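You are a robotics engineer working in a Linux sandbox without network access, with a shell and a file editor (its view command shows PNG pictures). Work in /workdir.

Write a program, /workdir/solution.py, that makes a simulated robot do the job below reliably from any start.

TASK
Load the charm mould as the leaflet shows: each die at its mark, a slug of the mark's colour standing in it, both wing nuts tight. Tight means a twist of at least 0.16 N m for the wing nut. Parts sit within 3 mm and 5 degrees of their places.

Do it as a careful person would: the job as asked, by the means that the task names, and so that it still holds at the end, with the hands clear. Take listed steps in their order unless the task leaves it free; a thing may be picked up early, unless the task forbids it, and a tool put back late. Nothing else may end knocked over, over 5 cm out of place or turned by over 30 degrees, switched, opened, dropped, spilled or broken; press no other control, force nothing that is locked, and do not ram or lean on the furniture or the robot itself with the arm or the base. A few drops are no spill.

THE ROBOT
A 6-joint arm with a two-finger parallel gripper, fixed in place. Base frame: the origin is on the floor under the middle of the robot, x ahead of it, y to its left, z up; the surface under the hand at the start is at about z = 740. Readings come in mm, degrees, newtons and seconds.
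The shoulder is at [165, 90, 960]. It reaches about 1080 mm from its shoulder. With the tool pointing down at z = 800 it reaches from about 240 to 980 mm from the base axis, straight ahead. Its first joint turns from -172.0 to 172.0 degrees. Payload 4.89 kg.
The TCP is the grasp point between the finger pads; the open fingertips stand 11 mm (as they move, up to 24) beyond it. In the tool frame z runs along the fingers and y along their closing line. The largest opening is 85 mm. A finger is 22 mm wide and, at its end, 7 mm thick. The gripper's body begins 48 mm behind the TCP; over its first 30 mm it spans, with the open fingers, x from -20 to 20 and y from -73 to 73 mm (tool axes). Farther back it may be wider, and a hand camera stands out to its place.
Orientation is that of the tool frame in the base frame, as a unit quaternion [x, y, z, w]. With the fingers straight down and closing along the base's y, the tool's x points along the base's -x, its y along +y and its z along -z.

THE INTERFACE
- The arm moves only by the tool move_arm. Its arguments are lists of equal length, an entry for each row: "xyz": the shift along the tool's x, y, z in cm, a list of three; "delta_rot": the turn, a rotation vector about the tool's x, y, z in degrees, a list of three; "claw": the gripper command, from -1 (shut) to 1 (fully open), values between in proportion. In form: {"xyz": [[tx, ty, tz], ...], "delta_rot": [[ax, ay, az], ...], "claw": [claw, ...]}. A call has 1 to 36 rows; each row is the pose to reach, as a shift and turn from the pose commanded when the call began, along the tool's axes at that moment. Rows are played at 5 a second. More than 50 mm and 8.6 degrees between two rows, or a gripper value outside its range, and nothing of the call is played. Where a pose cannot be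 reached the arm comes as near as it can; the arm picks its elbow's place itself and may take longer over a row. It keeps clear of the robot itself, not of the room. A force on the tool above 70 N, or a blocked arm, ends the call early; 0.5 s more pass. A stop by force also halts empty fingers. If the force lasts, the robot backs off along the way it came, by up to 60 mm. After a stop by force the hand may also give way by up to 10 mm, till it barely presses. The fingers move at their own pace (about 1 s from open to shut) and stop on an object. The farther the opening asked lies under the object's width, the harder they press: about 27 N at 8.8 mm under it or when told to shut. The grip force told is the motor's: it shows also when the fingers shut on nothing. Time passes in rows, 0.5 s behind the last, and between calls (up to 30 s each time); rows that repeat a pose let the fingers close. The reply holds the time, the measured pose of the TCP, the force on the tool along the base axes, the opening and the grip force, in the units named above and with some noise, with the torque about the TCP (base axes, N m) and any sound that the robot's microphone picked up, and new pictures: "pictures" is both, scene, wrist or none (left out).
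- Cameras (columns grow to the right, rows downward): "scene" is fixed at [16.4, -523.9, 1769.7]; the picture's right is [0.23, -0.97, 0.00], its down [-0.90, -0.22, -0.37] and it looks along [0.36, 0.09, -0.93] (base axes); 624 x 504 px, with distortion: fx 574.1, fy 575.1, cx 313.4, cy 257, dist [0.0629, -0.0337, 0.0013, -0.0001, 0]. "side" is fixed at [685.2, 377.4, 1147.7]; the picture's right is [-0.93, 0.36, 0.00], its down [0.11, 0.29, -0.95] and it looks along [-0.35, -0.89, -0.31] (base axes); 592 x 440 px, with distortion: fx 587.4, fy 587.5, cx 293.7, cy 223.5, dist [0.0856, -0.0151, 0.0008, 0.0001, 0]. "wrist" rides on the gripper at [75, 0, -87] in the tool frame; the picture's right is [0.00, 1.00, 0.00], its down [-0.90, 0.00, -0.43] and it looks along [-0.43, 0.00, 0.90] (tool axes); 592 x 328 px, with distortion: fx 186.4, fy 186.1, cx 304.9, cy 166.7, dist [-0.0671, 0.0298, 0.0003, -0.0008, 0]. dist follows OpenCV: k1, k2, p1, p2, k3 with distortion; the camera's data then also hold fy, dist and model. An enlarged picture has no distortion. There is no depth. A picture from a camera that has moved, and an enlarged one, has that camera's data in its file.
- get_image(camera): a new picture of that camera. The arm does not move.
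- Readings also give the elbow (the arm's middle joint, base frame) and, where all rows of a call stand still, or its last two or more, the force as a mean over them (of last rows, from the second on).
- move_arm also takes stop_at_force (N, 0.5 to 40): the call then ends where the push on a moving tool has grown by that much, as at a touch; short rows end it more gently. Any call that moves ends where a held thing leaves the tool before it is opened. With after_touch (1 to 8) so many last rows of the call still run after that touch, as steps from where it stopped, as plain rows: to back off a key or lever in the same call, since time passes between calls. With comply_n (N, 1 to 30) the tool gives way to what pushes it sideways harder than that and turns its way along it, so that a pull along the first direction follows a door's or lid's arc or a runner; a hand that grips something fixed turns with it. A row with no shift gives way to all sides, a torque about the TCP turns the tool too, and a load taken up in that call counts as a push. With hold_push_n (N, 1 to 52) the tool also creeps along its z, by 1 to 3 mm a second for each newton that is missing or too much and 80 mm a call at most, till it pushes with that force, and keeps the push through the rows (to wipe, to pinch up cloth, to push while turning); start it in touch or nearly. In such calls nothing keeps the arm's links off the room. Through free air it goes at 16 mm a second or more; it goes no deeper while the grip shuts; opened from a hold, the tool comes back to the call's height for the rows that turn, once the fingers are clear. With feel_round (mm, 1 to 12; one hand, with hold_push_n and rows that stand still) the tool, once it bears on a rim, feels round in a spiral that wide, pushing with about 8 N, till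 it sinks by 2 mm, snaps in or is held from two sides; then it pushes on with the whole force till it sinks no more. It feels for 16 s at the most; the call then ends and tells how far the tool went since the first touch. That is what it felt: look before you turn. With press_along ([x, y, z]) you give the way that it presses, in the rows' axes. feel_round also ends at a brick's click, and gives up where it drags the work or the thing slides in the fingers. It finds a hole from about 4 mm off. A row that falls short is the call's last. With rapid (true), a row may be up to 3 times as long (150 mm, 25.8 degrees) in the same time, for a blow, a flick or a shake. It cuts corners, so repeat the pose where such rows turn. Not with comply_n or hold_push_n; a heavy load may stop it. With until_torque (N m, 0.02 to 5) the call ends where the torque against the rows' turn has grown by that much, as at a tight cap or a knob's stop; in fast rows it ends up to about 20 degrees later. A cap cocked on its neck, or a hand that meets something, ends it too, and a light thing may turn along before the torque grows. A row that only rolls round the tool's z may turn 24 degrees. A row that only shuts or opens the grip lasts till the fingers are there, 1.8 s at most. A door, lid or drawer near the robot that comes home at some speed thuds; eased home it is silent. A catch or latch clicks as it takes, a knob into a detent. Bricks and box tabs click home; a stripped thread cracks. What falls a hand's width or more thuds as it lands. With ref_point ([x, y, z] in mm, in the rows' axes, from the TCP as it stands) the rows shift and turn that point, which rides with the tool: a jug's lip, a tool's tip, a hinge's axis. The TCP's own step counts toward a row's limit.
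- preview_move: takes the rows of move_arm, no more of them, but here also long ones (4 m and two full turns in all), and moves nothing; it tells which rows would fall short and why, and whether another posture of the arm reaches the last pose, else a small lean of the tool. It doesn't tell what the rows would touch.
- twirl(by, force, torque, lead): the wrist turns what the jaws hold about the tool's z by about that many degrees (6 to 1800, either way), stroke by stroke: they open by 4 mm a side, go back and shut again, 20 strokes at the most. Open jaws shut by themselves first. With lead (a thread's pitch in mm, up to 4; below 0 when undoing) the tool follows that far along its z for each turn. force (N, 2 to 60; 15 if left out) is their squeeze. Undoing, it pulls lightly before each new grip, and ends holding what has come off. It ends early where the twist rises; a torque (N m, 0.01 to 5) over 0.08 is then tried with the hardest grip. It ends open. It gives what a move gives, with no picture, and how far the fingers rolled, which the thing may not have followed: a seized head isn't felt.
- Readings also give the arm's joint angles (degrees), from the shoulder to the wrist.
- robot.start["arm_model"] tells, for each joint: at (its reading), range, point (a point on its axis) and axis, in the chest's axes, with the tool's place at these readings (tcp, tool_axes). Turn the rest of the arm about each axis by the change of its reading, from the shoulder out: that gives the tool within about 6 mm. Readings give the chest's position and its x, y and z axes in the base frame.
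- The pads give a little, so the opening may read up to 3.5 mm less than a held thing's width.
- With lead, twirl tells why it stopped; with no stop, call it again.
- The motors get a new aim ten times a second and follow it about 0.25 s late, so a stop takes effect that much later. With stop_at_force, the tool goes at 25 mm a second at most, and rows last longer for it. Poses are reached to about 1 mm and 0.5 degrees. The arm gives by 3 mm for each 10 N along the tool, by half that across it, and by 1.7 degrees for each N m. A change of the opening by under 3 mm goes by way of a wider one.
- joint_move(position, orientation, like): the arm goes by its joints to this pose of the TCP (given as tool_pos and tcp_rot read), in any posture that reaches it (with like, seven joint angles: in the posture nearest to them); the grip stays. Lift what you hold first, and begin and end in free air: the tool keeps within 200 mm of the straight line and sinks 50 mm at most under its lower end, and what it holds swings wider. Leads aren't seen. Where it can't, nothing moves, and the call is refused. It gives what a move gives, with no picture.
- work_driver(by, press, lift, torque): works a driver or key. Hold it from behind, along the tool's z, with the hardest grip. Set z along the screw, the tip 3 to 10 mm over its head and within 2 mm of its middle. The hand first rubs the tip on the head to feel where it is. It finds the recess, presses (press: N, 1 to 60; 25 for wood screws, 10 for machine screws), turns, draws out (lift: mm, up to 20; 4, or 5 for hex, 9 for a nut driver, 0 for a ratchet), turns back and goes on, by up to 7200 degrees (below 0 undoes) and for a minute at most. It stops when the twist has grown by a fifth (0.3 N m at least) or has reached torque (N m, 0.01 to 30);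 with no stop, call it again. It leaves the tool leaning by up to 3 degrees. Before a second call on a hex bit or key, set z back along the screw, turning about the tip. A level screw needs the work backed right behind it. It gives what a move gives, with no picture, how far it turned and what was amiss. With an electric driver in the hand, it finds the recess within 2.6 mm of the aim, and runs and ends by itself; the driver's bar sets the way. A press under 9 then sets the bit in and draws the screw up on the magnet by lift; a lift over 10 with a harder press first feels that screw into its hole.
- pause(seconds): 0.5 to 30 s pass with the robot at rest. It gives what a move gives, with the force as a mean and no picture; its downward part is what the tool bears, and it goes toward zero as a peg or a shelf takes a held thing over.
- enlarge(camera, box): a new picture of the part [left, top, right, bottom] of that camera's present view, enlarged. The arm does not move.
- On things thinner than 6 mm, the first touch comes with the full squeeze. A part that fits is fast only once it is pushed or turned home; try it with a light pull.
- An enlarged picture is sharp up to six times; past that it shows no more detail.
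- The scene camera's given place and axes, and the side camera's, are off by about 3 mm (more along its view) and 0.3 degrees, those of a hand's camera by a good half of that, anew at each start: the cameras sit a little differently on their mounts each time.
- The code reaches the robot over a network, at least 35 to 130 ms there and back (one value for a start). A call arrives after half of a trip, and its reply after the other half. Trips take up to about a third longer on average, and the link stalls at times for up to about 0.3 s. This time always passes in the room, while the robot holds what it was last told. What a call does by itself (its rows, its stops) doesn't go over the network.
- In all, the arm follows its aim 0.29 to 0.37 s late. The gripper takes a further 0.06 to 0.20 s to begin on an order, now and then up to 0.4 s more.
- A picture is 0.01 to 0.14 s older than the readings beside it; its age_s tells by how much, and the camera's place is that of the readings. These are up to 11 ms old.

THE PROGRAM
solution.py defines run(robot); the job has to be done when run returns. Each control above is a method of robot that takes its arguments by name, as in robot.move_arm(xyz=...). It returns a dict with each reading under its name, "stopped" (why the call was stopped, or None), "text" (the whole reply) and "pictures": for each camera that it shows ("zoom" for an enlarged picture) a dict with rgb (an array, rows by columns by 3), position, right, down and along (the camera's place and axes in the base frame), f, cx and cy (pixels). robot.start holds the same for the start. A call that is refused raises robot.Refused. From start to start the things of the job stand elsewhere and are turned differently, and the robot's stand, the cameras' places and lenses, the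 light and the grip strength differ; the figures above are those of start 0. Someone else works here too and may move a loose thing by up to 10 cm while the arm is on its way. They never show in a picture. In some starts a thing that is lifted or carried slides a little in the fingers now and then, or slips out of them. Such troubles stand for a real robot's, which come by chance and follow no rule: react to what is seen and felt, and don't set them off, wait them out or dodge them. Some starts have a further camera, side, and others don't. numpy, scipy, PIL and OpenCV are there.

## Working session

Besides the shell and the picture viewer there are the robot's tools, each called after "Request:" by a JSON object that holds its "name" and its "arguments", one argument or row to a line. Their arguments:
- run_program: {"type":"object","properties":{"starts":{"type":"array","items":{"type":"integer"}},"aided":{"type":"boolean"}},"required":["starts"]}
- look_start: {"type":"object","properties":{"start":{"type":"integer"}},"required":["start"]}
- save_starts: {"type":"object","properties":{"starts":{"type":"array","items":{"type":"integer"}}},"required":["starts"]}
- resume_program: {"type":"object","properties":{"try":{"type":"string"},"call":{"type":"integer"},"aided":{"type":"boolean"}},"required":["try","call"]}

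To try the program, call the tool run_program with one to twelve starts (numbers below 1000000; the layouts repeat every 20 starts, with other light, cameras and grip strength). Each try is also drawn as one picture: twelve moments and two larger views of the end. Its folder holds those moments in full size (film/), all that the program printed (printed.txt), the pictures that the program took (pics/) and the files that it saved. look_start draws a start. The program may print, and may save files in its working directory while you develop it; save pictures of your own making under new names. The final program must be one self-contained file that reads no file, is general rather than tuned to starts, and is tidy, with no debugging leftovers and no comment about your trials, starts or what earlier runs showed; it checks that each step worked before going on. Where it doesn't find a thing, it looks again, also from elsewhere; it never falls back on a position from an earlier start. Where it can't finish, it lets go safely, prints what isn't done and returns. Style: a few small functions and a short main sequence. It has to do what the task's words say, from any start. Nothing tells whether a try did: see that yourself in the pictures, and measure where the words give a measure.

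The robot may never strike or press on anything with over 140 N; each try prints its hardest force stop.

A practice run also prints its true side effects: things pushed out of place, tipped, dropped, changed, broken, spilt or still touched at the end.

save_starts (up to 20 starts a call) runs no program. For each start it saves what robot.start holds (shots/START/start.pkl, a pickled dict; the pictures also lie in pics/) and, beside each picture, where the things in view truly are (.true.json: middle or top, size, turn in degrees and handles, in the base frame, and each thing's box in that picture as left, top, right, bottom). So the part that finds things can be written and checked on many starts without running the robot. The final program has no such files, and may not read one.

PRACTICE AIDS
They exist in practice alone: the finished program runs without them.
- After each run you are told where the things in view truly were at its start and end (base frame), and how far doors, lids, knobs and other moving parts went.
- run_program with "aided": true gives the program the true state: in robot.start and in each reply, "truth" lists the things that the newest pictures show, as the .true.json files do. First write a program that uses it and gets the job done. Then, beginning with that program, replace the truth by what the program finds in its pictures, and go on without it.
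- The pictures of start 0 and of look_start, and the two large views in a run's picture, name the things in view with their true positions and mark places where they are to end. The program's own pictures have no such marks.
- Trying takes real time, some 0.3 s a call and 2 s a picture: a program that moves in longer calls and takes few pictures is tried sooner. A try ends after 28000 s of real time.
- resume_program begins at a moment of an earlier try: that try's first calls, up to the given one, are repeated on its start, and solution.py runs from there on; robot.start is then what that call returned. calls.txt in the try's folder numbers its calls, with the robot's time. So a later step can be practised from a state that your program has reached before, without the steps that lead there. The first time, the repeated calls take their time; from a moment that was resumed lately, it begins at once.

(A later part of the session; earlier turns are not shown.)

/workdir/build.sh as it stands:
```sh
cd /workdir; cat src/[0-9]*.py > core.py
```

Request:
{"name": "run_program", "arguments": {
  "starts": [400,401,402,403,404,405,406,407,408,409],
  "aided": true
}}

```text
start 400: the program ran to its end; ended at 1238 s after 654 calls; force stops 0; side effects: none; picture: runs/031_start400/film.png
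truly, at the start (base frame, mm): flower die middle [517.0, -247.0, 751.0], turned 94.0 degrees; plastic slug middle [153.0, -655.0, 751.0], turned 39.0 degrees; star die middle [415.0, -305.0, 751.0], turned -2.0 degrees; plastic slug middle [351.0, -483.0, 751.0], turned 57.0 degrees; heart die middle [625.0, -276.0, 751.0], turned 141.0 degrees; plastic slug middle [300.0, -668.0, 751.0], turned -18.0 degrees; press bar middle [383.0, -704.0, 749.0], turned -148.0 degrees; die spring middle [252.0, -795.0, 752.0], turned 132.0 degrees; die spring middle [293.0, -525.0, 752.0], turned -62.0 degrees; wing nut middle [370.0, -867.0, 750.0], turned -48.0 degrees; wing nut middle [167.0, -618.0, 750.0], turned -37.0 degrees; flower centre middle [658.0, -233.0, 746.0], turned -135.0 degrees; ladybird middle [707.0, -283.0, 746.0], turned -105.0 degrees; flower centre middle [707.0, -184.0, 746.0], turned -135.0 degrees; flower centre middle [757.0, -234.0, 746.0], turned -135.0 degrees; tall stem middle [780.0, -422.0, 818.0], turned -135.0 degrees
truly, at the end (base frame, mm): flower die middle [467.0, -467.0, 765.0], turned -136.0 degrees; plastic slug middle [466.0, -468.0, 781.0], turned -7.0 degrees; star die middle [427.0, -507.0, 765.0], turned -135.0 degrees; plastic slug middle [427.0, -506.0, 781.0], turned -34.0 degrees; heart die middle [388.0, -545.0, 765.0], turned -135.0 degrees; plastic slug middle [387.0, -547.0, 781.0], turned -79.0 degrees; press bar middle [428.0, -507.0, 801.0], turned 45.0 degrees; die spring middle [499.0, -437.0, 822.0], turned 87.0 degrees; die spring middle [357.0, -577.0, 822.0], turned -138.0 degrees; wing nut middle [356.0, -576.0, 846.0], turned -137.0 degrees; wing nut middle [499.0, -436.0, 846.0], turned -137.0 degrees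; mould base middle [422.0, -501.0, 792.0], turned -135.0 degrees; leaflet middle [636.0, -713.0, 873.0], turned -135.0 degrees
star die: it is not where it was seen
The mould is loaded and both wing nuts are tight.

start 401: the program ran to its end; ended at 1624 s after 770 calls; force stops 0; side effects: none; picture: runs/031_start401/film.png
truly, at the start (base frame, mm): flower die middle [791.0, -393.0, 751.0], turned -26.0 degrees; plastic slug middle [298.0, -639.0, 751.0], turned -172.0 degrees; star die middle [702.0, -324.0, 751.0], turned -20.0 degrees; plastic slug middle [536.0, -713.0, 751.0], turned 116.0 degrees; heart die middle [791.0, -495.0, 751.0], turned 85.0 degrees; plastic slug middle [475.0, -714.0, 751.0], turned 104.0 degrees; press bar middle [660.0, -630.0, 749.0], turned -111.0 degrees; die spring middle [402.0, -537.0, 752.0], turned 137.0 degrees; die spring middle [526.0, -433.0, 752.0], turned 15.0 degrees; wing nut middle [433.0, -887.0, 750.0], turned 0.0 degrees; wing nut middle [433.0, -684.0, 750.0], turned 30.0 degrees; mould base middle [529.0, -536.0, 792.0], turned -135.0 degrees; flower centre middle [764.0, -269.0, 746.0], turned -135.0 degrees
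truly, at the end (base frame, mm): flower die middle [573.0, -501.0, 765.0], turned -135.0 degrees; plastic slug middle [572.0, -503.0, 781.0], turned 127.0 degrees; star die middle [534.0, -542.0, 765.0], turned -135.0 degrees; plastic slug middle [533.0, -542.0, 781.0], turned 59.0 degrees; heart die middle [494.0, -582.0, 765.0], turned -134.0 degrees; plastic slug middle [495.0, -582.0, 781.0], turned 44.0 degrees; press bar middle [533.0, -541.0, 801.0], turned -135.0 degrees; die spring middle [604.0, -470.0, 822.0], turned 78.0 degrees; die spring middle [463.0, -613.0, 822.0], turned -68.0 degrees; wing nut middle [463.0, -613.0, 846.0], turned 45.0 degrees; wing nut middle [604.0, -471.0, 846.0], turned 44.0 degrees; mould base middle [529.0, -537.0, 792.0], turned -135.0 degrees; leaflet middle [707.0, -846.0, 873.0], turned -134.0 degrees
slug for the star: it is not where it was seen
right wing nut: it slipped out of the fingers
right wing nut: the fingers did not shut on it
The mould is loaded and both wing nuts are tight.

start 402: the program ran to its end; ended at 1119 s after 553 calls; force stops 0; side effects: none; picture: runs/031_start402/film.png
truly, at the start (base frame, mm): flower die middle [545.0, 344.0, 751.0], turned -5.0 degrees; plastic slug middle [665.0, -241.0, 751.0], turned 164.0 degrees; star die middle [393.0, 184.0, 751.0], turned 119.0 degrees; plastic slug middle [714.0, -38.0, 751.0], turned -170.0 degrees; heart die middle [684.0, 293.0, 751.0], turned 90.0 degrees; plastic slug middle [611.0, -135.0, 751.0], turned 66.0 degrees; press bar middle [659.0, 64.0, 749.0], turned -89.0 degrees; die spring middle [751.0, -14.0, 752.0], turned -87.0 degrees; die spring middle [737.0, -212.0, 752.0], turned 158.0 degrees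; wing nut middle [697.0, -131.0, 750.0], turned -134.0 degrees; wing nut middle [656.0, -307.0, 750.0], turned -146.0 degrees; mould base middle [553.0, 45.0, 792.0], turned -90.0 degrees; leaflet middle [909.0, 80.0, 873.0], turned -91.0 degrees
truly, at the end (base frame, mm): flower die middle [561.0, 101.0, 765.0], turned -90.0 degrees; plastic slug middle [562.0, 100.0, 781.0], turned 44.0 degrees; star die middle [561.0, 45.0, 765.0], turned -90.0 degrees; plastic slug middle [561.0, 44.0, 781.0], turned 115.0 degrees; heart die middle [561.0, -11.0, 765.0], turned -90.0 degrees; plastic slug middle [562.0, -11.0, 781.0], turned 36.0 degrees; press bar middle [561.0, 45.0, 801.0], turned -90.0 degrees; die spring middle [560.0, -55.0, 822.0], turned 143.0 degrees; die spring middle [560.0, 145.0, 822.0], turned -127.0 degrees; wing nut middle [561.0, 145.0, 846.0], turned -91.0 degrees; wing nut middle [561.0, -55.0, 846.0], turned 91.0 degrees; mould base middle [554.0, 45.0, 792.0], turned -90.0 degrees; leaflet middle [909.0, 80.0, 873.0], turned -91.0 degrees
The mould is loaded and both wing nuts are tight.

start 403: the program ran to its end; ended at 1096 s after 565 calls; force stops 0; side effects: none; picture: runs/031_start403/film.png
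truly, at the start (base frame, mm): flower die middle [464.0, 229.0, 751.0], turned -41.0 degrees; plastic slug middle [443.0, -171.0, 751.0], turned 32.0 degrees; star die middle [422.0, 32.0, 751.0], turned -94.0 degrees; plastic slug middle [486.0, -21.0, 751.0], turned -169.0 degrees; heart die middle [591.0, 250.0, 751.0], turned 138.0 degrees; plastic slug middle [479.0, -63.0, 751.0], turned -109.0 degrees; press bar middle [706.0, 45.0, 749.0], turned -90.0 degrees; die spring middle [709.0, -121.0, 752.0], turned 130.0 degrees; die spring middle [646.0, 161.0, 752.0], turned 67.0 degrees; wing nut middle [670.0, -177.0, 750.0], turned -43.0 degrees; wing nut middle [693.0, -290.0, 750.0], turned -149.0 degrees
truly, at the end (base frame, mm): flower die middle [560.0, 101.0, 765.0], turned -91.0 degrees; plastic slug middle [561.0, 101.0, 781.0], turned -12.0 degrees; star die middle [561.0, 45.0, 765.0], turned -90.0 degrees; plastic slug middle [561.0, 45.0, 781.0], turned 146.0 degrees; heart die middle [560.0, -11.0, 765.0], turned -90.0 degrees; plastic slug middle [560.0, -11.0, 781.0], turned 175.0 degrees; press bar middle [560.0, 45.0, 801.0], turned -90.0 degrees; die spring middle [560.0, -54.0, 822.0], turned 67.0 degrees; die spring middle [560.0, 145.0, 822.0], turned 157.0 degrees; wing nut middle [561.0, 145.0, 846.0], turned 89.0 degrees; wing nut middle [560.0, -55.0, 846.0], turned 89.0 degrees; mould base middle [553.0, 45.0, 792.0], turned -90.0 degrees; leaflet middle [898.0, 111.0, 873.0], turned -91.0 degrees
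The mould is loaded and both wing nuts are tight.

start 404: the program ran to its end; ended at 1139 s after 594 calls; force stops 0; side effects: none; picture: runs/031_start404/film.png
truly, at the start (base frame, mm): flower die middle [613.0, 188.0, 751.0], turned -33.0 degrees; plastic slug middle [590.0, -344.0, 751.0], turned -101.0 degrees; star die middle [538.0, 86.0, 751.0], turned -15.0 degrees; plastic slug middle [545.0, -373.0, 751.0], turned -67.0 degrees; heart die middle [655.0, 118.0, 751.0], turned 84.0 degrees; plastic slug middle [580.0, -286.0, 751.0], turned -12.0 degrees; press bar middle [750.0, -147.0, 749.0], turned -116.0 degrees; die spring middle [524.0, -243.0, 752.0], turned 117.0 degrees; die spring middle [523.0, -182.0, 752.0], turned 21.0 degrees; wing nut middle [743.0, -316.0, 750.0], turned -129.0 degrees; wing nut middle [718.0, -411.0, 750.0], turned 39.0 degrees; mould base middle [603.0, -105.0, 792.0], turned -90.0 degrees
truly, at the end (base frame, mm): flower die middle [611.0, -49.0, 765.0], turned -90.0 degrees; plastic slug middle [611.0, -48.0, 781.0], turned -152.0 degrees; star die middle [611.0, -104.0, 765.0], turned -91.0 degrees; plastic slug middle [611.0, -105.0, 781.0], turned -128.0 degrees; heart die middle [610.0, -161.0, 765.0], turned -90.0 degrees; plastic slug middle [610.0, -161.0, 781.0], turned -42.0 degrees; press bar middle [610.0, -104.0, 801.0], turned 90.0 degrees; die spring middle [610.0, -4.0, 822.0], turned 85.0 degrees; die spring middle [609.0, -205.0, 822.0], turned -114.0 degrees; wing nut middle [610.0, -205.0, 846.0], turned 90.0 degrees; wing nut middle [611.0, -5.0, 846.0], turned -90.0 degrees; mould base middle [603.0, -104.0, 792.0], turned -90.0 degrees; leaflet middle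 [933.0, -96.0, 873.0], turned -91.0 degrees
The mould is loaded and both wing nuts are tight.

start 405: the program ran to its end; ended at 1146 s after 592 calls; force stops 0; side effects: none; picture: runs/031_start405/film.png
truly, at the start (base frame, mm): flower die middle [593.0, 267.0, 751.0], turned -162.0 degrees; plastic slug middle [493.0, -44.0, 751.0], turned -82.0 degrees; star die middle [519.0, 222.0, 751.0], turned 108.0 degrees; plastic slug middle [732.0, -136.0, 751.0], turned -48.0 degrees; heart die middle [698.0, 357.0, 751.0], turned 64.0 degrees; plastic slug middle [467.0, 13.0, 751.0], turned -87.0 degrees; press bar middle [746.0, 52.0, 749.0], turned -93.0 degrees; die spring middle [511.0, -148.0, 752.0], turned -168.0 degrees; die spring middle [568.0, -101.0, 752.0], turned -157.0 degrees; wing nut middle [675.0, -182.0, 750.0], turned -102.0 degrees; wing nut middle [625.0, -227.0, 750.0], turned 30.0 degrees; mould base middle [603.0, 95.0, 792.0], turned -90.0 degrees; leaflet middle [923.0, 40.0, 873.0], turned -89.0 degrees; flower centre middle [580.0, 450.0, 746.0], turned -90.0 degrees; tall stem middle [800.0, 403.0, 818.0], turned -90.0 degrees; ladybird middle [650.0, 450.0, 746.0], turned -60.0 degrees
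truly, at the end (base frame, mm): flower die middle [611.0, 151.0, 765.0], turned -90.0 degrees; plastic slug middle [612.0, 151.0, 781.0], turned 37.0 degrees; star die middle [611.0, 95.0, 765.0], turned -90.0 degrees; plastic slug middle [611.0, 94.0, 781.0], turned -108.0 degrees; heart die middle [610.0, 39.0, 765.0], turned -90.0 degrees; plastic slug middle [610.0, 39.0, 781.0], turned -118.0 degrees; press bar middle [610.0, 95.0, 801.0], turned 90.0 degrees; die spring middle [609.0, -5.0, 822.0], turned 131.0 degrees; die spring middle [610.0, 195.0, 822.0], turned -65.0 degrees; wing nut middle [610.0, -5.0, 846.0], turned -92.0 degrees; wing nut middle [611.0, 195.0, 846.0], turned 89.0 degrees; mould base middle [604.0, 95.0, 792.0], turned -90.0 degrees; leaflet middle [923.0, 40.0, 873.0], turned -89.0 degrees
star die: it is not where it was seen
The mould is loaded and both wing nuts are tight.

start 406: the program ran to its end; ended at 1088 s after 519 calls; force stops 0; side effects: none; picture: runs/031_start406/film.png
truly, at the start (base frame, mm): flower die middle [491.0, -255.0, 751.0], turned 162.0 degrees; plastic slug middle [226.0, -578.0, 751.0], turned 150.0 degrees; star die middle [359.0, -287.0, 751.0], turned 85.0 degrees; plastic slug middle [258.0, -637.0, 751.0], turned -48.0 degrees; heart die middle [665.0, -411.0, 751.0], turned 0.0 degrees; plastic slug middle [329.0, -339.0, 751.0], turned 3.0 degrees; press bar middle [484.0, -630.0, 749.0], turned -139.0 degrees; die spring middle [366.0, -609.0, 752.0], turned 131.0 degrees; die spring middle [640.0, -508.0, 752.0], turned -58.0 degrees; wing nut middle [282.0, -783.0, 750.0], turned 73.0 degrees; wing nut middle [329.0, -725.0, 750.0], turned 2.0 degrees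; mould base middle [458.0, -465.0, 792.0], turned -135.0 degrees
truly, at the end (base frame, mm): flower die middle [503.0, -432.0, 765.0], turned -135.0 degrees; plastic slug middle [502.0, -432.0, 781.0], turned 105.0 degrees; star die middle [463.0, -472.0, 765.0], turned -135.0 degrees; plastic slug middle [462.0, -472.0, 781.0], turned -108.0 degrees; heart die middle [423.0, -511.0, 765.0], turned -135.0 degrees; plastic slug middle [421.0, -511.0, 781.0], turned -57.0 degrees; press bar middle [463.0, -472.0, 801.0], turned -135.0 degrees; die spring middle [393.0, -542.0, 822.0], turned 109.0 degrees; die spring middle [534.0, -401.0, 822.0], turned -133.0 degrees; wing nut middle [392.0, -541.0, 846.0], turned 46.0 degrees; wing nut middle [534.0, -401.0, 846.0], turned -136.0 degrees; mould base middle [458.0, -466.0, 792.0], turned -135.0 degrees; leaflet middle [660.0, -750.0, 873.0], turned -143.0 degrees
The mould is loaded and both wing nuts are tight.

start 407: the program ran to its end; ended at 1178 s after 597 calls; force stops 0; side effects: none; picture: runs/031_start407/film.png
truly, at the start (base frame, mm): flower die middle [642.0, 240.0, 751.0], turned -115.0 degrees; plastic slug middle [589.0, -114.0, 751.0], turned -7.0 degrees; star die middle [416.0, 257.0, 751.0], turned 176.0 degrees; plastic slug middle [562.0, -161.0, 751.0], turned -172.0 degrees; heart die middle [727.0, 235.0, 751.0], turned 124.0 degrees; plastic slug middle [528.0, -189.0, 751.0], turned -160.0 degrees; press bar middle [708.0, 44.0, 749.0], turned -77.0 degrees; die spring middle [545.0, -274.0, 752.0], turned 179.0 degrees; die spring middle [603.0, -154.0, 752.0], turned 166.0 degrees; wing nut middle [808.0, -97.0, 750.0], turned -63.0 degrees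; wing nut middle [800.0, -150.0, 750.0], turned -178.0 degrees; mould base middle [603.0, 45.0, 792.0], turned -90.0 degrees
truly, at the end (base frame, mm): flower die middle [611.0, 101.0, 765.0], turned -90.0 degrees; plastic slug middle [611.0, 101.0, 781.0], turned -8.0 degrees; star die middle [611.0, 46.0, 765.0], turned -90.0 degrees; plastic slug middle [611.0, 46.0, 781.0], turned 127.0 degrees; heart die middle [610.0, -10.0, 765.0], turned -90.0 degrees; plastic slug middle [610.0, -11.0, 781.0], turned -161.0 degrees; press bar middle [610.0, 46.0, 801.0], turned -90.0 degrees; die spring middle [609.0, -54.0, 822.0], turned 124.0 degrees; die spring middle [611.0, 146.0, 822.0], turned -69.0 degrees; wing nut middle [611.0, 146.0, 846.0], turned 88.0 degrees; wing nut middle [610.0, -54.0, 846.0], turned 89.0 degrees; mould base middle [603.0, 46.0, 792.0], turned -90.0 degrees; leaflet middle [951.0, 2.0, 873.0], turned -87.0 degrees
left spring: it is not where it was seen
The mould is loaded and both wing nuts are tight.

start 408: the program ran to its end; ended at 1162 s after 571 calls; force stops 0; side effects: none; picture: runs/031_start408/film.png
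truly, at the start (base frame, mm): flower die middle [740.0, -399.0, 751.0], turned -171.0 degrees; plastic slug middle [177.0, -583.0, 751.0], turned -105.0 degrees; star die middle [565.0, -270.0, 751.0], turned -29.0 degrees; plastic slug middle [338.0, -529.0, 751.0], turned -118.0 degrees; heart die middle [663.0, -303.0, 751.0], turned -120.0 degrees; plastic slug middle [341.0, -600.0, 751.0], turned -83.0 degrees; press bar middle [581.0, -554.0, 749.0], turned 39.0 degrees; die spring middle [473.0, -323.0, 752.0], turned 47.0 degrees; die spring middle [403.0, -638.0, 752.0], turned 72.0 degrees; wing nut middle [304.0, -713.0, 750.0], turned -128.0 degrees; wing nut middle [239.0, -773.0, 750.0], turned -34.0 degrees
truly, at the end (base frame, mm): flower die middle [538.0, -396.0, 765.0], turned -135.0 degrees; plastic slug middle [538.0, -396.0, 781.0], turned -145.0 degrees; star die middle [499.0, -436.0, 765.0], turned -135.0 degrees; plastic slug middle [498.0, -437.0, 781.0], turned 167.0 degrees; heart die middle [459.0, -475.0, 765.0], turned -135.0 degrees; plastic slug middle [458.0, -477.0, 781.0], turned -128.0 degrees; press bar middle [498.0, -435.0, 801.0], turned -135.0 degrees; die spring middle [568.0, -364.0, 822.0], turned -22.0 degrees; die spring middle [428.0, -506.0, 822.0], turned 35.0 degrees; wing nut middle [569.0, -365.0, 846.0], turned 46.0 degrees; wing nut middle [428.0, -507.0, 846.0], turned -134.0 degrees; mould base middle [494.0, -431.0, 792.0], turned -135.0 degrees; leaflet middle [753.0, -619.0, 873.0], turned -135.0 degrees
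slug for the flower: it is not where it was seen
The mould is loaded and both wing nuts are tight.

start 409: the program ran to its end; ended at 1110 s after 557 calls; force stops 0; side effects: none; picture: runs/031_start409/film.png
truly, at the start (base frame, mm): flower die middle [546.0, -269.0, 751.0], turned -76.0 degrees; plastic slug middle [431.0, -600.0, 751.0], turned -98.0 degrees; star die middle [634.0, -240.0, 751.0], turned -115.0 degrees; plastic slug middle [469.0, -662.0, 751.0], turned 52.0 degrees; heart die middle [673.0, -303.0, 751.0], turned -18.0 degrees; plastic slug middle [392.0, -485.0, 751.0], turned -3.0 degrees; press bar middle [671.0, -573.0, 749.0], turned -128.0 degrees; die spring middle [565.0, -583.0, 752.0], turned -111.0 degrees; die spring middle [425.0, -670.0, 752.0], turned 167.0 degrees; wing nut middle [395.0, -803.0, 750.0], turned -170.0 degrees; wing nut middle [363.0, -717.0, 750.0], turned 68.0 degrees; mould base middle [529.0, -465.0, 792.0], turned -135.0 degrees
truly, at the end (base frame, mm): flower die middle [574.0, -432.0, 765.0], turned -135.0 degrees; plastic slug middle [572.0, -431.0, 781.0], turned -112.0 degrees; star die middle [534.0, -471.0, 765.0], turned -135.0 degrees; plastic slug middle [533.0, -471.0, 781.0], turned -76.0 degrees; heart die middle [494.0, -510.0, 765.0], turned -135.0 degrees; plastic slug middle [494.0, -510.0, 781.0], turned -62.0 degrees; press bar middle [534.0, -471.0, 801.0], turned -135.0 degrees; die spring middle [605.0, -400.0, 822.0], turned 173.0 degrees; die spring middle [464.0, -542.0, 822.0], turned 42.0 degrees; wing nut middle [464.0, -542.0, 846.0], turned 46.0 degrees; wing nut middle [605.0, -400.0, 846.0], turned -135.0 degrees; mould base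 middle [529.0, -466.0, 792.0], turned -135.0 degrees; leaflet middle [769.0, -708.0, 873.0], turned -139.0 degrees
The mould is loaded and both wing nuts are tight.
```

```bash
cd /workdir && sh build.sh && wc -l core.py && sed -n 1,420p core.py
```

```text
1073 core.py
"""Load the charm mould: dies, slugs, press bar, springs and wing nuts, all found with the hand camera."""
import contextlib
import itertools

import cv2
import numpy as np
from scipy.optimize import least_squares
from scipy.spatial.transform import Rotation

TABLE = 740.0
TRAVEL = TABLE + 185


class Problem(Exception):
    """A step that did not work."""


# ---------------------------------------------------------------- poses: 4 x 4, mm and degrees

def frame(x=0, y=0, z=0, rx=0, ry=0, rz=0):
    pose = np.eye(4)
    pose[:3, :3] = Rotation.from_rotvec([rx, ry, rz], degrees=True).as_matrix()
    pose[:3, 3] = x, y, z
    return pose


def apply(pose, points):
    return np.asarray(points, float) @ pose[:3, :3].T + pose[:3, 3]


def inv(pose):
    return np.linalg.inv(pose)


def turn_of(pose):
    return Rotation.from_matrix(pose[:3, :3]).as_rotvec(degrees=True)


def yaw_of(pose):
    return np.degrees(np.arctan2(pose[1, 0], pose[0, 0]))


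def wrap(angle, period=360):
    return (angle + period / 2) % period - period / 2


def apart(a, b):
    return np.linalg.norm(a[:3, 3] - b[:3, 3])


def at_height(pose, z):
    return frame(z=z - pose[2, 3]) @ pose


def downward(x=0, y=0, z=0, yaw=0, pitch=0):
    """A tool pose with the fingers down and the camera towards yaw."""
    return frame(x, y, z, rz=yaw) @ frame(rx=180) @ frame(ry=pitch)


# ---------------------------------------------------------------- the things' shapes, as a camera sees them

def polar(radii, z, x=0, y=0):
    a = np.linspace(0, 2 * np.pi, len(radii), endpoint=False)
    return np.column_stack([x + radii * np.cos(a), y + radii * np.sin(a), np.full(len(a), z)])


def ring(diameter, z, x=0, y=0):
    return polar(np.full(36, diameter / 2), z, x, y)


def oblong(length, width, corner, z, x=0, y=0):
    a = np.radians([q + k for q in (0, 90, 180, 270) for k in (1, 30, 60, 89)])
    way = np.column_stack([np.cos(a), np.sin(a)])
    xy = np.sign(way) * [length / 2 - corner, width / 2 - corner] + corner * way + [x, y]
    return np.column_stack([xy, np.full(len(a), z)])


class Kind:
    """A shape of convex solids and flat loops (counter-clockwise from outside) that repeats every period."""

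    def __init__(self, solids, loops, period):
        self.solids, self.loops, self.period = [np.vstack(s) for s in solids], loops, period
        self.points = np.vstack(self.solids + loops)
        self.height = self.points[:, 2].max()
        self.radius = np.hypot(*self.points[:, :2].T).max()

    def toppled(self, period, roll=0, sink=0):
        """The same shape lying on its side, with its foot towards x."""
        turn = frame(ry=-90) @ frame(rz=roll)
        points = apply(turn, self.points)
        turn = frame(-(points[:, 0].min() + points[:, 0].max()) / 2, 0, -points[:, 2].min() - sink) @ turn
        foot = self.loops[0][::-1] * [1, 1, 0]
        return Kind([[apply(turn, s)] for s in self.solids], [apply(turn, k) for k in self.loops + [foot]], period)


FIGURES = {  # the radius of each die's cavity, every 6 degrees
    'flower': np.array([18.2, 18.2, 17.7, 16.7, 15.2, 13.1, 9.8, 13.0, 14.7, 15.9, 16.8, 17.3, 17.3, 17.1, 16.5,
                        15.6, 14.3, 12.9, 9.7, 13.1, 14.9, 16.2, 17.0, 17.5, 17.5, 17.3, 16.6, 15.8, 14.4, 12.6,
                        9.4, 12.5, 14.1, 15.4, 16.1, 16.7, 17.0, 17.1, 16.8, 16.2, 14.9, 13.2, 9.8, 13.1, 14.5,
                        15.5, 16.1, 16.5, 16.6, 16.5, 16.2, 15.5, 14.4, 12.8, 9.9, 12.9, 14.9, 16.2, 17.3, 17.9]),
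    'star': np.array([18.5, 16.0, 13.7, 11.7, 10.2, 9.5, 9.2, 9.3, 9.9, 11.1, 12.8, 15.2, 17.6, 15.1, 12.8,
                      11.1, 9.9, 9.3, 9.2, 9.5, 10.2, 11.5, 13.2, 15.6, 17.8, 15.4, 12.9, 11.2, 9.9, 9.1,
                      8.9, 9.1, 9.7, 10.9, 12.7, 15.0, 17.2, 14.9, 12.8, 11.3, 10.1, 9.5, 9.3, 9.4, 9.8,
                      11.0, 12.6, 14.5, 16.8, 14.5, 12.5, 10.8, 9.7, 9.1, 9.0, 9.3, 10.0, 11.3, 13.3, 15.8]),
    'heart': np.array([15.3, 15.5, 16.0, 16.5, 17.1, 17.6, 17.9, 18.0, 18.0, 17.6, 17.0, 15.9, 14.4, 11.9, 9.4,
                       8.4, 9.3, 12.2, 14.7, 16.4, 17.4, 17.9, 18.1, 18.0, 17.7, 17.1, 16.5, 15.9, 15.3, 14.9,
                       14.7, 14.6, 14.4, 14.3, 14.2, 14.3, 14.4, 14.6, 14.9, 15.2, 15.6, 16.2, 16.9, 17.6, 18.0,
                       17.9, 17.2, 16.3, 15.4, 14.8, 14.6, 14.5, 14.7, 14.8, 14.9, 14.9, 15.0, 15.0, 15.1, 15.2]),
}
POCKETS, STUDS, MIDLINE, STUD_TOP = (-56, 0, 56), (-100, 100), 7, 104
MARKS = np.array([(x, -26.9, 20) for x in POCKETS])
WING = np.array([(5.9, 8.2), (11.4, 18.5), (16.4, 19.4), (18.5, 17.4), (19.4, 12.8), (12.3, 3.4), (8, 2.2)])

DIES = {name: Kind([[oblong(41.5, 41.5, 1.7, 0), oblong(41.7, 41.7, 1.7, 22)]],
                   [oblong(41.7, 41.7, 1.7, 22), polar(radii, 22)], 360) for name, radii in FIGURES.items()}
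SLUG = Kind([[ring(12.6, 0), ring(13.75, 0.8), ring(13.75, 21.2), ring(12.6, 22)]], [ring(13.5, 21.7)], 0)
SPRING = Kind([[ring(19.7, 0), ring(19.9, 25)]], [ring(19.9, 25), ring(9.4, 25)], 0)
BAR = Kind([[oblong(227, 35.4, 3, 6), oblong(227, 35.4, 3, 18)]],
           [oblong(227, 35.4, 3, 18)] + [ring(8.3, 18, x) for x in STUDS], 180)
NUT = Kind([[ring(16.1, 0), ring(16.6, 8.3)]]
           + [[np.insert(WING * [side, 1], 1, y, axis=1) for y in (-1.6, 1.6)] for side in (-1, 1)],
           [ring(16.6, 8.3), ring(8.2, 8.3)], 180)
MOULD = Kind([], [oblong(231, 75, 3, 20)] + [oblong(45, 45, 1, 20, x, MIDLINE) for x in POCKETS]
             + [oblong(32, 19.6, 2, 20, x, y) for x, y, _ in MARKS], 360)


# ---------------------------------------------------------------- pictures

def tint_of(light):
    """Red and blue against green, as a complex number. light holds the three in logarithms."""
    return (light[..., [0, 2]] - light[..., [1]]) @ [1, 1j]


def usual_tint(tint, guess):
    """The most frequent tint near the guess."""
    for spread in (0.06, 0.04):
        near = tint[np.abs(tint - guess) < spread]
        guess = np.median(near.real) + 1j * np.median(near.imag) if len(near) > tint.size / 25 else guess
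    return guess


class View:
    """An enlarged picture of the hand camera. mount corrects the camera's given place; table is the table's tint."""

    def __init__(self, picture, mount, table):
        self.given = np.eye(4)
        self.given[:3] = np.column_stack([picture[k] for k in ('right', 'down', 'along', 'position')])
        self.mount, self.f = mount, picture['f']
        self.centre = np.array([picture['cx'], picture['cy']]) - 0.5
        self.light = np.log(cv2.GaussianBlur(np.float32(picture['rgb']), (0, 0), 0.8) + 8)
        self.size, tint = np.array(self.light.shape[1::-1]), tint_of(self.light)
        tint -= usual_tint(tint[::4, ::4], table)
        plain = np.abs(tint) < 0.08
        sheen = cv2.blur(np.dstack([tint.real * plain, tint.imag * plain, plain + 0.02]), (61, 61))
        self.tint = np.complex64(tint - sheen[..., :2] @ [1, 1j] / sheen[..., 2])

    @property
    def eye(self):
        return (self.given @ self.mount)[:3, 3]

    def project(self, points):
        seen = apply(inv(self.given @ self.mount), points)
        return self.centre + self.f * seen[..., :2] / np.maximum(seen[..., 2:], 1e-3)

    def shows(self, pixels):
        return np.all((pixels >= 2) & (pixels < self.size - 2), axis=-1)

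    def grain(self, pose):
        """Millimetres for each pixel at that place."""
        return np.linalg.norm(self.eye - pose[:3, 3]) / self.f

    def coloured(self, colour):
        """Where the tint, counted from the table's, has this hue and strength."""
        hue, spread, least, most = colour
        return np.float32((np.abs(wrap(np.angle(self.tint, deg=True) - hue)) < spread)
                          & (np.abs(self.tint) > least) & (np.abs(self.tint) < most))

    def busy(self):
        """Where the picture shows something other than the bare table."""
        edges = cv2.morphologyEx(self.light[..., 1], cv2.MORPH_GRADIENT, np.ones((3, 3))) > 0.16
        return np.float32(edges | (np.abs(self.tint) > 0.06))

    def covered(self, solids, margin=0):
        """Where the picture shows these convex solids, with so many pixels around them."""
        mask = np.zeros(self.tint.shape, np.uint8)
        for solid in solids:
            cv2.fillConvexPoly(mask, cv2.convexHull(np.int32(np.rint(np.clip(self.project(solid), -9999, 9999)))), 1)
        return cv2.dilate(mask, np.ones((2 * round(margin) + 1,) * 2)) > 0

    def flatten(self, image, plane, half, grain):
        """The image laid on the plane's xy out to half each way, what of it the view shows, and its scale."""
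        steps = np.arange(-round(half / grain), round(half / grain) + 1) * grain
        pixels = self.project(apply(plane, np.dstack([*np.meshgrid(steps, steps), np.zeros((len(steps),) * 2)])))
        return sample(image, pixels), self.shows(pixels), steps


def sample(image, pixels):
    pixels = np.float32(np.clip(pixels, -9, 9999))
    return cv2.remap(image, pixels[..., 0], pixels[..., 1], cv2.INTER_LINEAR, borderMode=cv2.BORDER_REPLICATE)


def outline(kind, pose, view):
    """Points on the edges that the view should show, and the edges' directions, in the thing's frame."""
    def pixels(points):
        return np.float32(view.project(apply(pose, points)))

    hulls = [s[cv2.convexHull(pixels(s), returnPoints=False)[:, 0]] for s in kind.solids]
    loops = [loop for loop in kind.loops if cv2.contourArea(pixels(loop), oriented=True) < 0]
    step, points, ways = max(0.8, kind.radius / 40), [], []
    for n, loop in enumerate(hulls + loops):
        way = np.roll(loop, -1, axis=0) - loop
        length = np.linalg.norm(way, axis=1) + 1e-9
        along = np.arange(step / 2, length.sum(), step)
        k = np.searchsorted(np.cumsum(length), along)
        at = loop[k] + way[k] * (1 - (np.cumsum(length)[k] - along) / length[k])[:, None]
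        free = np.ones(len(at), bool)
        for m, hull in enumerate(hulls):
            if m != (n if n < len(hulls) else 0):
                corners = pixels(hull) @ [1, 1j]
                side = ((pixels(at) @ [1, 1j])[:, None] - corners) * np.conj(np.roll(corners, -1) - corners)
                free &= np.any(side.imag < 0, axis=1)
        points.append(at[free])
        ways.append((way / length[:, None])[k][free])
    return np.vstack(points), np.vstack(ways)


def find_edges(kind, pose, view, reach):
    """For each point of the outline: the best edge across it within reach, and how clear that edge is."""
    points, ways = outline(kind, pose, view)
    at = view.project(apply(pose, points))
    way = view.project(apply(pose, points + 0.1 * ways)) - at
    way /= np.linalg.norm(way, axis=1, keepdims=True) + 1e-9
    across = way[:, ::-1] * [1, -1]
    span = max(reach / view.grain(pose), 2)
    steps = np.arange(-np.ceil(span) - 2, np.ceil(span) + 2.1, 0.5)
    line = at[:, None] + steps[:, None] * across[:, None]
    profile = np.mean([sample(view.light, line + k * way[:, None]) for k in (-1.5, 0, 1.5)], axis=0)
    slope, steps = np.linalg.norm(profile[:, 4:] - profile[:, :-4], axis=2), steps[2:-2]
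    peak = np.pad((slope[:, 1:-1] >= slope[:, :-2]) & (slope[:, 1:-1] >= slope[:, 2:]), [(0, 0), (1, 1)])
    clear = peak * slope ** 2 / (slope ** 2 + 0.06 ** 2) * view.shows(at)[:, None]
    best = np.argmax(clear * slope ** 0.25 * np.exp(-(steps / span) ** 2), axis=1).clip(1, len(steps) - 2)
    rows = np.arange(len(at))
    before, top, after = (slope[rows, best + k] for k in (-1, 0, 1))
    shift = steps[best] + np.clip(0.25 * (after - before) / (2 * top - before - after + 1e-6), -0.5, 0.5)
    return points, at + shift[:, None] * across, across * view.grain(pose), clear[rows, best]


def fit(kind, pose, view, freedom, reaches=(2.5, 1.5, 0.8, 0.6)):
    """Lay the outline on the picture's edges, with so much freedom along and about the base's axes.

    Gives the pose and the share of the outline that is found.
    """
    pivot = frame(*apply(pose, [0, 0, kind.height / 2]))
    basis = np.diag(freedom)[:, np.flatnonzero(freedom)]

    def moved(x):
        return pivot @ frame(*basis @ x) @ inv(pivot) @ pose

    def misfit(x):
        return np.sum((view.project(apply(moved(x), points)) - found) * across, axis=1)

    x, grain = np.zeros(basis.shape[1]), view.grain(pose)
    for reach in reaches:
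        points, found, across, clear = find_edges(kind, moved(x), view, reach)
        error = misfit(x)
        slope = np.column_stack([misfit(x + 1e-3 * e) - error for e in np.eye(len(x))]) / 1e-3
        step, loose = np.zeros(len(x)), max(reach / 3, grain / 2)
        for _ in range(8):
            weight = clear / (1 + ((error + slope @ step) / loose) ** 2) / (3 * loose) ** 2
            step = -np.linalg.solve(slope.T * weight @ slope + np.eye(len(x)), slope.T * weight @ error + x)
        x = x + step
    return moved(x), np.mean(clear * np.exp(-(misfit(x) / max(0.45, 0.8 * grain)) ** 2))


def search(kind, poses, view, reach, grain):
    """Slide each of the poses sideways by up to reach. Gives the one whose outline meets the most edges."""
    plane = frame(*apply(poses[0], [0, 0, kind.height]))
    eye, drawings = apply(inv(plane), view.eye), []
    for pose in poses:
        points, ways = outline(kind, pose, view)
        ends = apply(inv(plane) @ pose, [points, points + 0.1 * ways]) - eye
        ends = eye[:2] - ends[..., :2] * eye[2] / ends[..., 2:]
        drawings.append((np.rint(ends[0] / grain).astype(int), np.exp(2j * np.angle((ends[1] - ends[0]) @ [1, 1j]))))
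    half = max(np.abs(cells).max() for cells, _ in drawings)
    soft = cv2.GaussianBlur(view.light, (0, 0), 0.5 * grain / view.grain(plane))
    flat, shown, steps = view.flatten(soft, plane, half * grain + reach, grain)
    slope = (cv2.Sobel(flat, -1, 0, 1) - 1j * cv2.Sobel(flat, -1, 1, 0)) / 4
    field = np.sum(slope ** 2, axis=2) / (np.sum(np.abs(slope) ** 2, axis=2) + 0.08 ** 2) * shown
    field = cv2.GaussianBlur(np.float32(np.dstack([field.real, field.imag])), (0, 0), 0.8)
    found = []
    for pose, (cells, way) in zip(poses, drawings):
        pattern = np.zeros((2 * half + 1, 2 * half + 1, 2), np.float32)
        np.add.at(pattern, (cells[:, 1] + half, cells[:, 0] + half), np.column_stack([way.real, way.imag]) / len(way))
        _, top, _, (u, v) = cv2.minMaxLoc(cv2.matchTemplate(field, pattern, cv2.TM_CCORR))
        found.append((top, frame(steps[u + half], steps[v + half]) @ pose))
    return max(found, key=lambda f: f[0])[1]


def contrast(view, colour, kind, pose):
    """How much more of that colour there is within the thing's outline than around it, from -1 to 1."""
    solids, grain = [apply(pose, solid) for solid in kind.solids], view.grain(pose)
    inside, near, far = (view.covered(solids, mm / grain) for mm in (0, 1.5, 5))
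    coloured = cv2.morphologyEx(view.coloured(colour), cv2.MORPH_CLOSE, np.ones((2 * round(1.5 / grain) + 1,) * 2)) > 0
    glare, around = view.light.max(axis=2) > np.log(255), far & ~near
    return np.sum((coloured | glare) & inside) / (inside.sum() + 1) - np.sum(coloured & around) / (around.sum() + 1)


def blobs(view, colour, size, height, count):
    """The middles of the clearest patches of that colour and about that size, at this height."""
    ahead = view.given[:3, 2] - 0.3 * view.given[:3, 1]
    plane = frame(*(view.eye + ahead * (height - view.eye[2]) / ahead[2]))
    flat, shown, steps = view.flatten(view.coloured(colour), plane, 1.2 * (view.eye[2] - height), 2)
    inner, outer = (cv2.GaussianBlur(flat * shown, (0, 0), k * size / 2) for k in (0.3, 0.8))
    score = inner - outer
    v, u = np.nonzero((score >= cv2.dilate(score, np.ones((size, size)))) & (score > 0.1))
    order = np.argsort(-score[v, u])[:count]
    return apply(plane, np.column_stack([steps[u], steps[v], 0 * u]))[order]


def read_mark(view, place):
    """The middle of the mark near that place in the picture, its figure and its hue; None if it isn't seen."""
    flat, shown, steps = view.flatten(view.light, place, 14, 0.2)
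    light, middle = np.exp(flat).min(axis=2), len(steps) // 2
    ink = np.uint8(light < 0.55 * light[middle, middle] + 0.45 * np.percentile(light, 80))
    _, labels, stats, centres = cv2.connectedComponentsWithStats(ink)
    n = labels[middle, middle]
    if n == 0 or not 55 < stats[n, 4] * 0.2 ** 2 < 230 or not shown[labels == n].all():
        return None

    def overlap(name):
        scale = np.sqrt(stats[n, 4] * 0.2 ** 2 / np.pi / np.mean(FIGURES[name] ** 2))
        drawn = cv2.fillPoly(np.zeros(ink.shape, np.uint8),
                             [np.int32(np.rint(polar(scale * FIGURES[name], 0)[:, :2] / 0.2 + centres[n]))], 1)
        return np.sum(drawn & (labels == n)) / np.sum(drawn | (labels == n))

    pixel = view.project(apply(place, [*(steps[0] + 0.2 * centres[n]), 0]))
    return pixel, max(FIGURES, key=overlap), np.angle(view.tint[round(pixel[1]), round(pixel[0])], deg=True)


# ---------------------------------------------------------------- the arm

SHOULDER = np.array([60, 0, 960])
CAMERA = frame(75, 0, -87.2) @ frame(ry=-25.5) @ frame(rz=90)


def posture(tool):
    """The first and the last joint's angles at this pose, and how far the arm is stretched (817 at most)."""
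    wrist = apply(tool, [0, 0, -242]) - SHOULDER
    swing = np.arctan2(wrist[1], wrist[0]) - np.arcsin(min(1, 133.3 / np.hypot(*wrist[:2])))
    side = np.array([-np.sin(swing), np.cos(swing), 0])
    ahead = np.cross(tool[:3, 2], side)
    stretch = np.linalg.norm(wrist - 133.3 * side - 100 * ahead / np.linalg.norm(ahead))
    return np.degrees(swing), wrap(np.degrees(swing) + 180 - yaw_of(tool)), stretch


def is_easy(tool):
    """True if the arm has this pose well within its limits."""
    _, roll, stretch = posture(tool)
    return abs(roll) < 165 and 180 < stretch < 800


def within_reach(tool):
    """The pose, moved in or out along its radius till the arm has it with ease."""
    out = (tool[:2, 3] - SHOULDER[:2]) / np.linalg.norm(tool[:2, 3] - SHOULDER[:2])
    tool = frame(*out * max(0, 330 - out @ (tool[:2, 3] - SHOULDER[:2]))) @ tool
    for _ in range(6):
        tool = frame(*-out * max(0, posture(tool)[2] - 795)) @ tool
    return tool


def fingertip(gap):
    """How far the fingers reach beyond the TCP at this opening."""
    return 24.3 - 57.15 + np.sqrt(57.15 ** 2 - (gap / 2 - 6.2) ** 2)


def hand_points(gap):
    """Points that fill the fingers, the gripper and its camera with a margin, and what a touch of each costs."""
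    half, tip, points = gap / 2, fingertip(gap), []
    for z in [*np.arange(tip + 1, tip - 16, -4), *np.arange(tip - 22, -80, -10)]:
        low = z > tip - 16
        outer = np.interp(z, [-50, tip - 38, tip - 22, tip - 10, tip], [76, half + 30, half + 17, half + 13, half + 9])
        xs = np.linspace(-12.5, 12.5, 7) if low else np.linspace(-22, 22, 5) * (0.7 if z > -40 else 1)
        ys = np.linspace(half if z > -40 else 5, outer, 4 if z > -40 else 7)
        points += [(x, side * y, z, 0.25 if low else 0.05) for x in xs for y in ys for side in (-1, 1)]
    points += [(x, y, z, 0.03) for x in range(-62, 105, 11) for y in range(-33, 34, 11) for z in (-76, -110)]
    points += [(*point, 0.01) for z in range(-130, -250, -20) for point in polar(np.full(12, 52), z)]
    return np.array(points)[:, :3], np.array(points)[:, 3]


class Hand:
    """The robot's tool: its moves, its readings and its camera."""

    def __init__(self, robot):
        self.robot, self.lens, self.gap = robot, robot.start['pictures']['wrist'], 85
        self.mount, self.table, self.offsets, self.reply, self.load = np.eye(4), 0, [], robot.start, None
        self.note(self.lens)

    def note(self, picture):
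        """Learn the constant offset between the places told for the camera and for the tool."""
        turn = Rotation.from_quat(self.reply['tcp_rot'])
        self.offsets.append(picture['position'] - turn.apply(CAMERA[:3, 3]) - np.array(self.reply['tool_pos']))

    @property
    def pose(self):
        return frame(*np.mean(self.offsets, axis=0) + self.reply['tool_pos'],
                     *Rotation.from_quat(self.reply['tcp_rot']).as_rotvec(degrees=True))

    @property
    def width(self):
        return self.reply['finger_gap']

    def play(self, rows, **stops):
        """Play poses given from the tool's own. True if the call ran to its end."""
        try:
            self.reply = self.robot.move_arm(xyz=[(row[:3, 3] / 10).tolist() for row in rows],
                                             delta_rot=[turn_of(row).tolist() for row in rows],
                                             claw=[self.gap / 42.5 - 1] * len(rows), **stops)
        except self.robot.Refused as refusal:
            raise Problem(f'a move was refused: {refusal}') from refusal
        if self.load and self.width < self.gap + 1.5:
```

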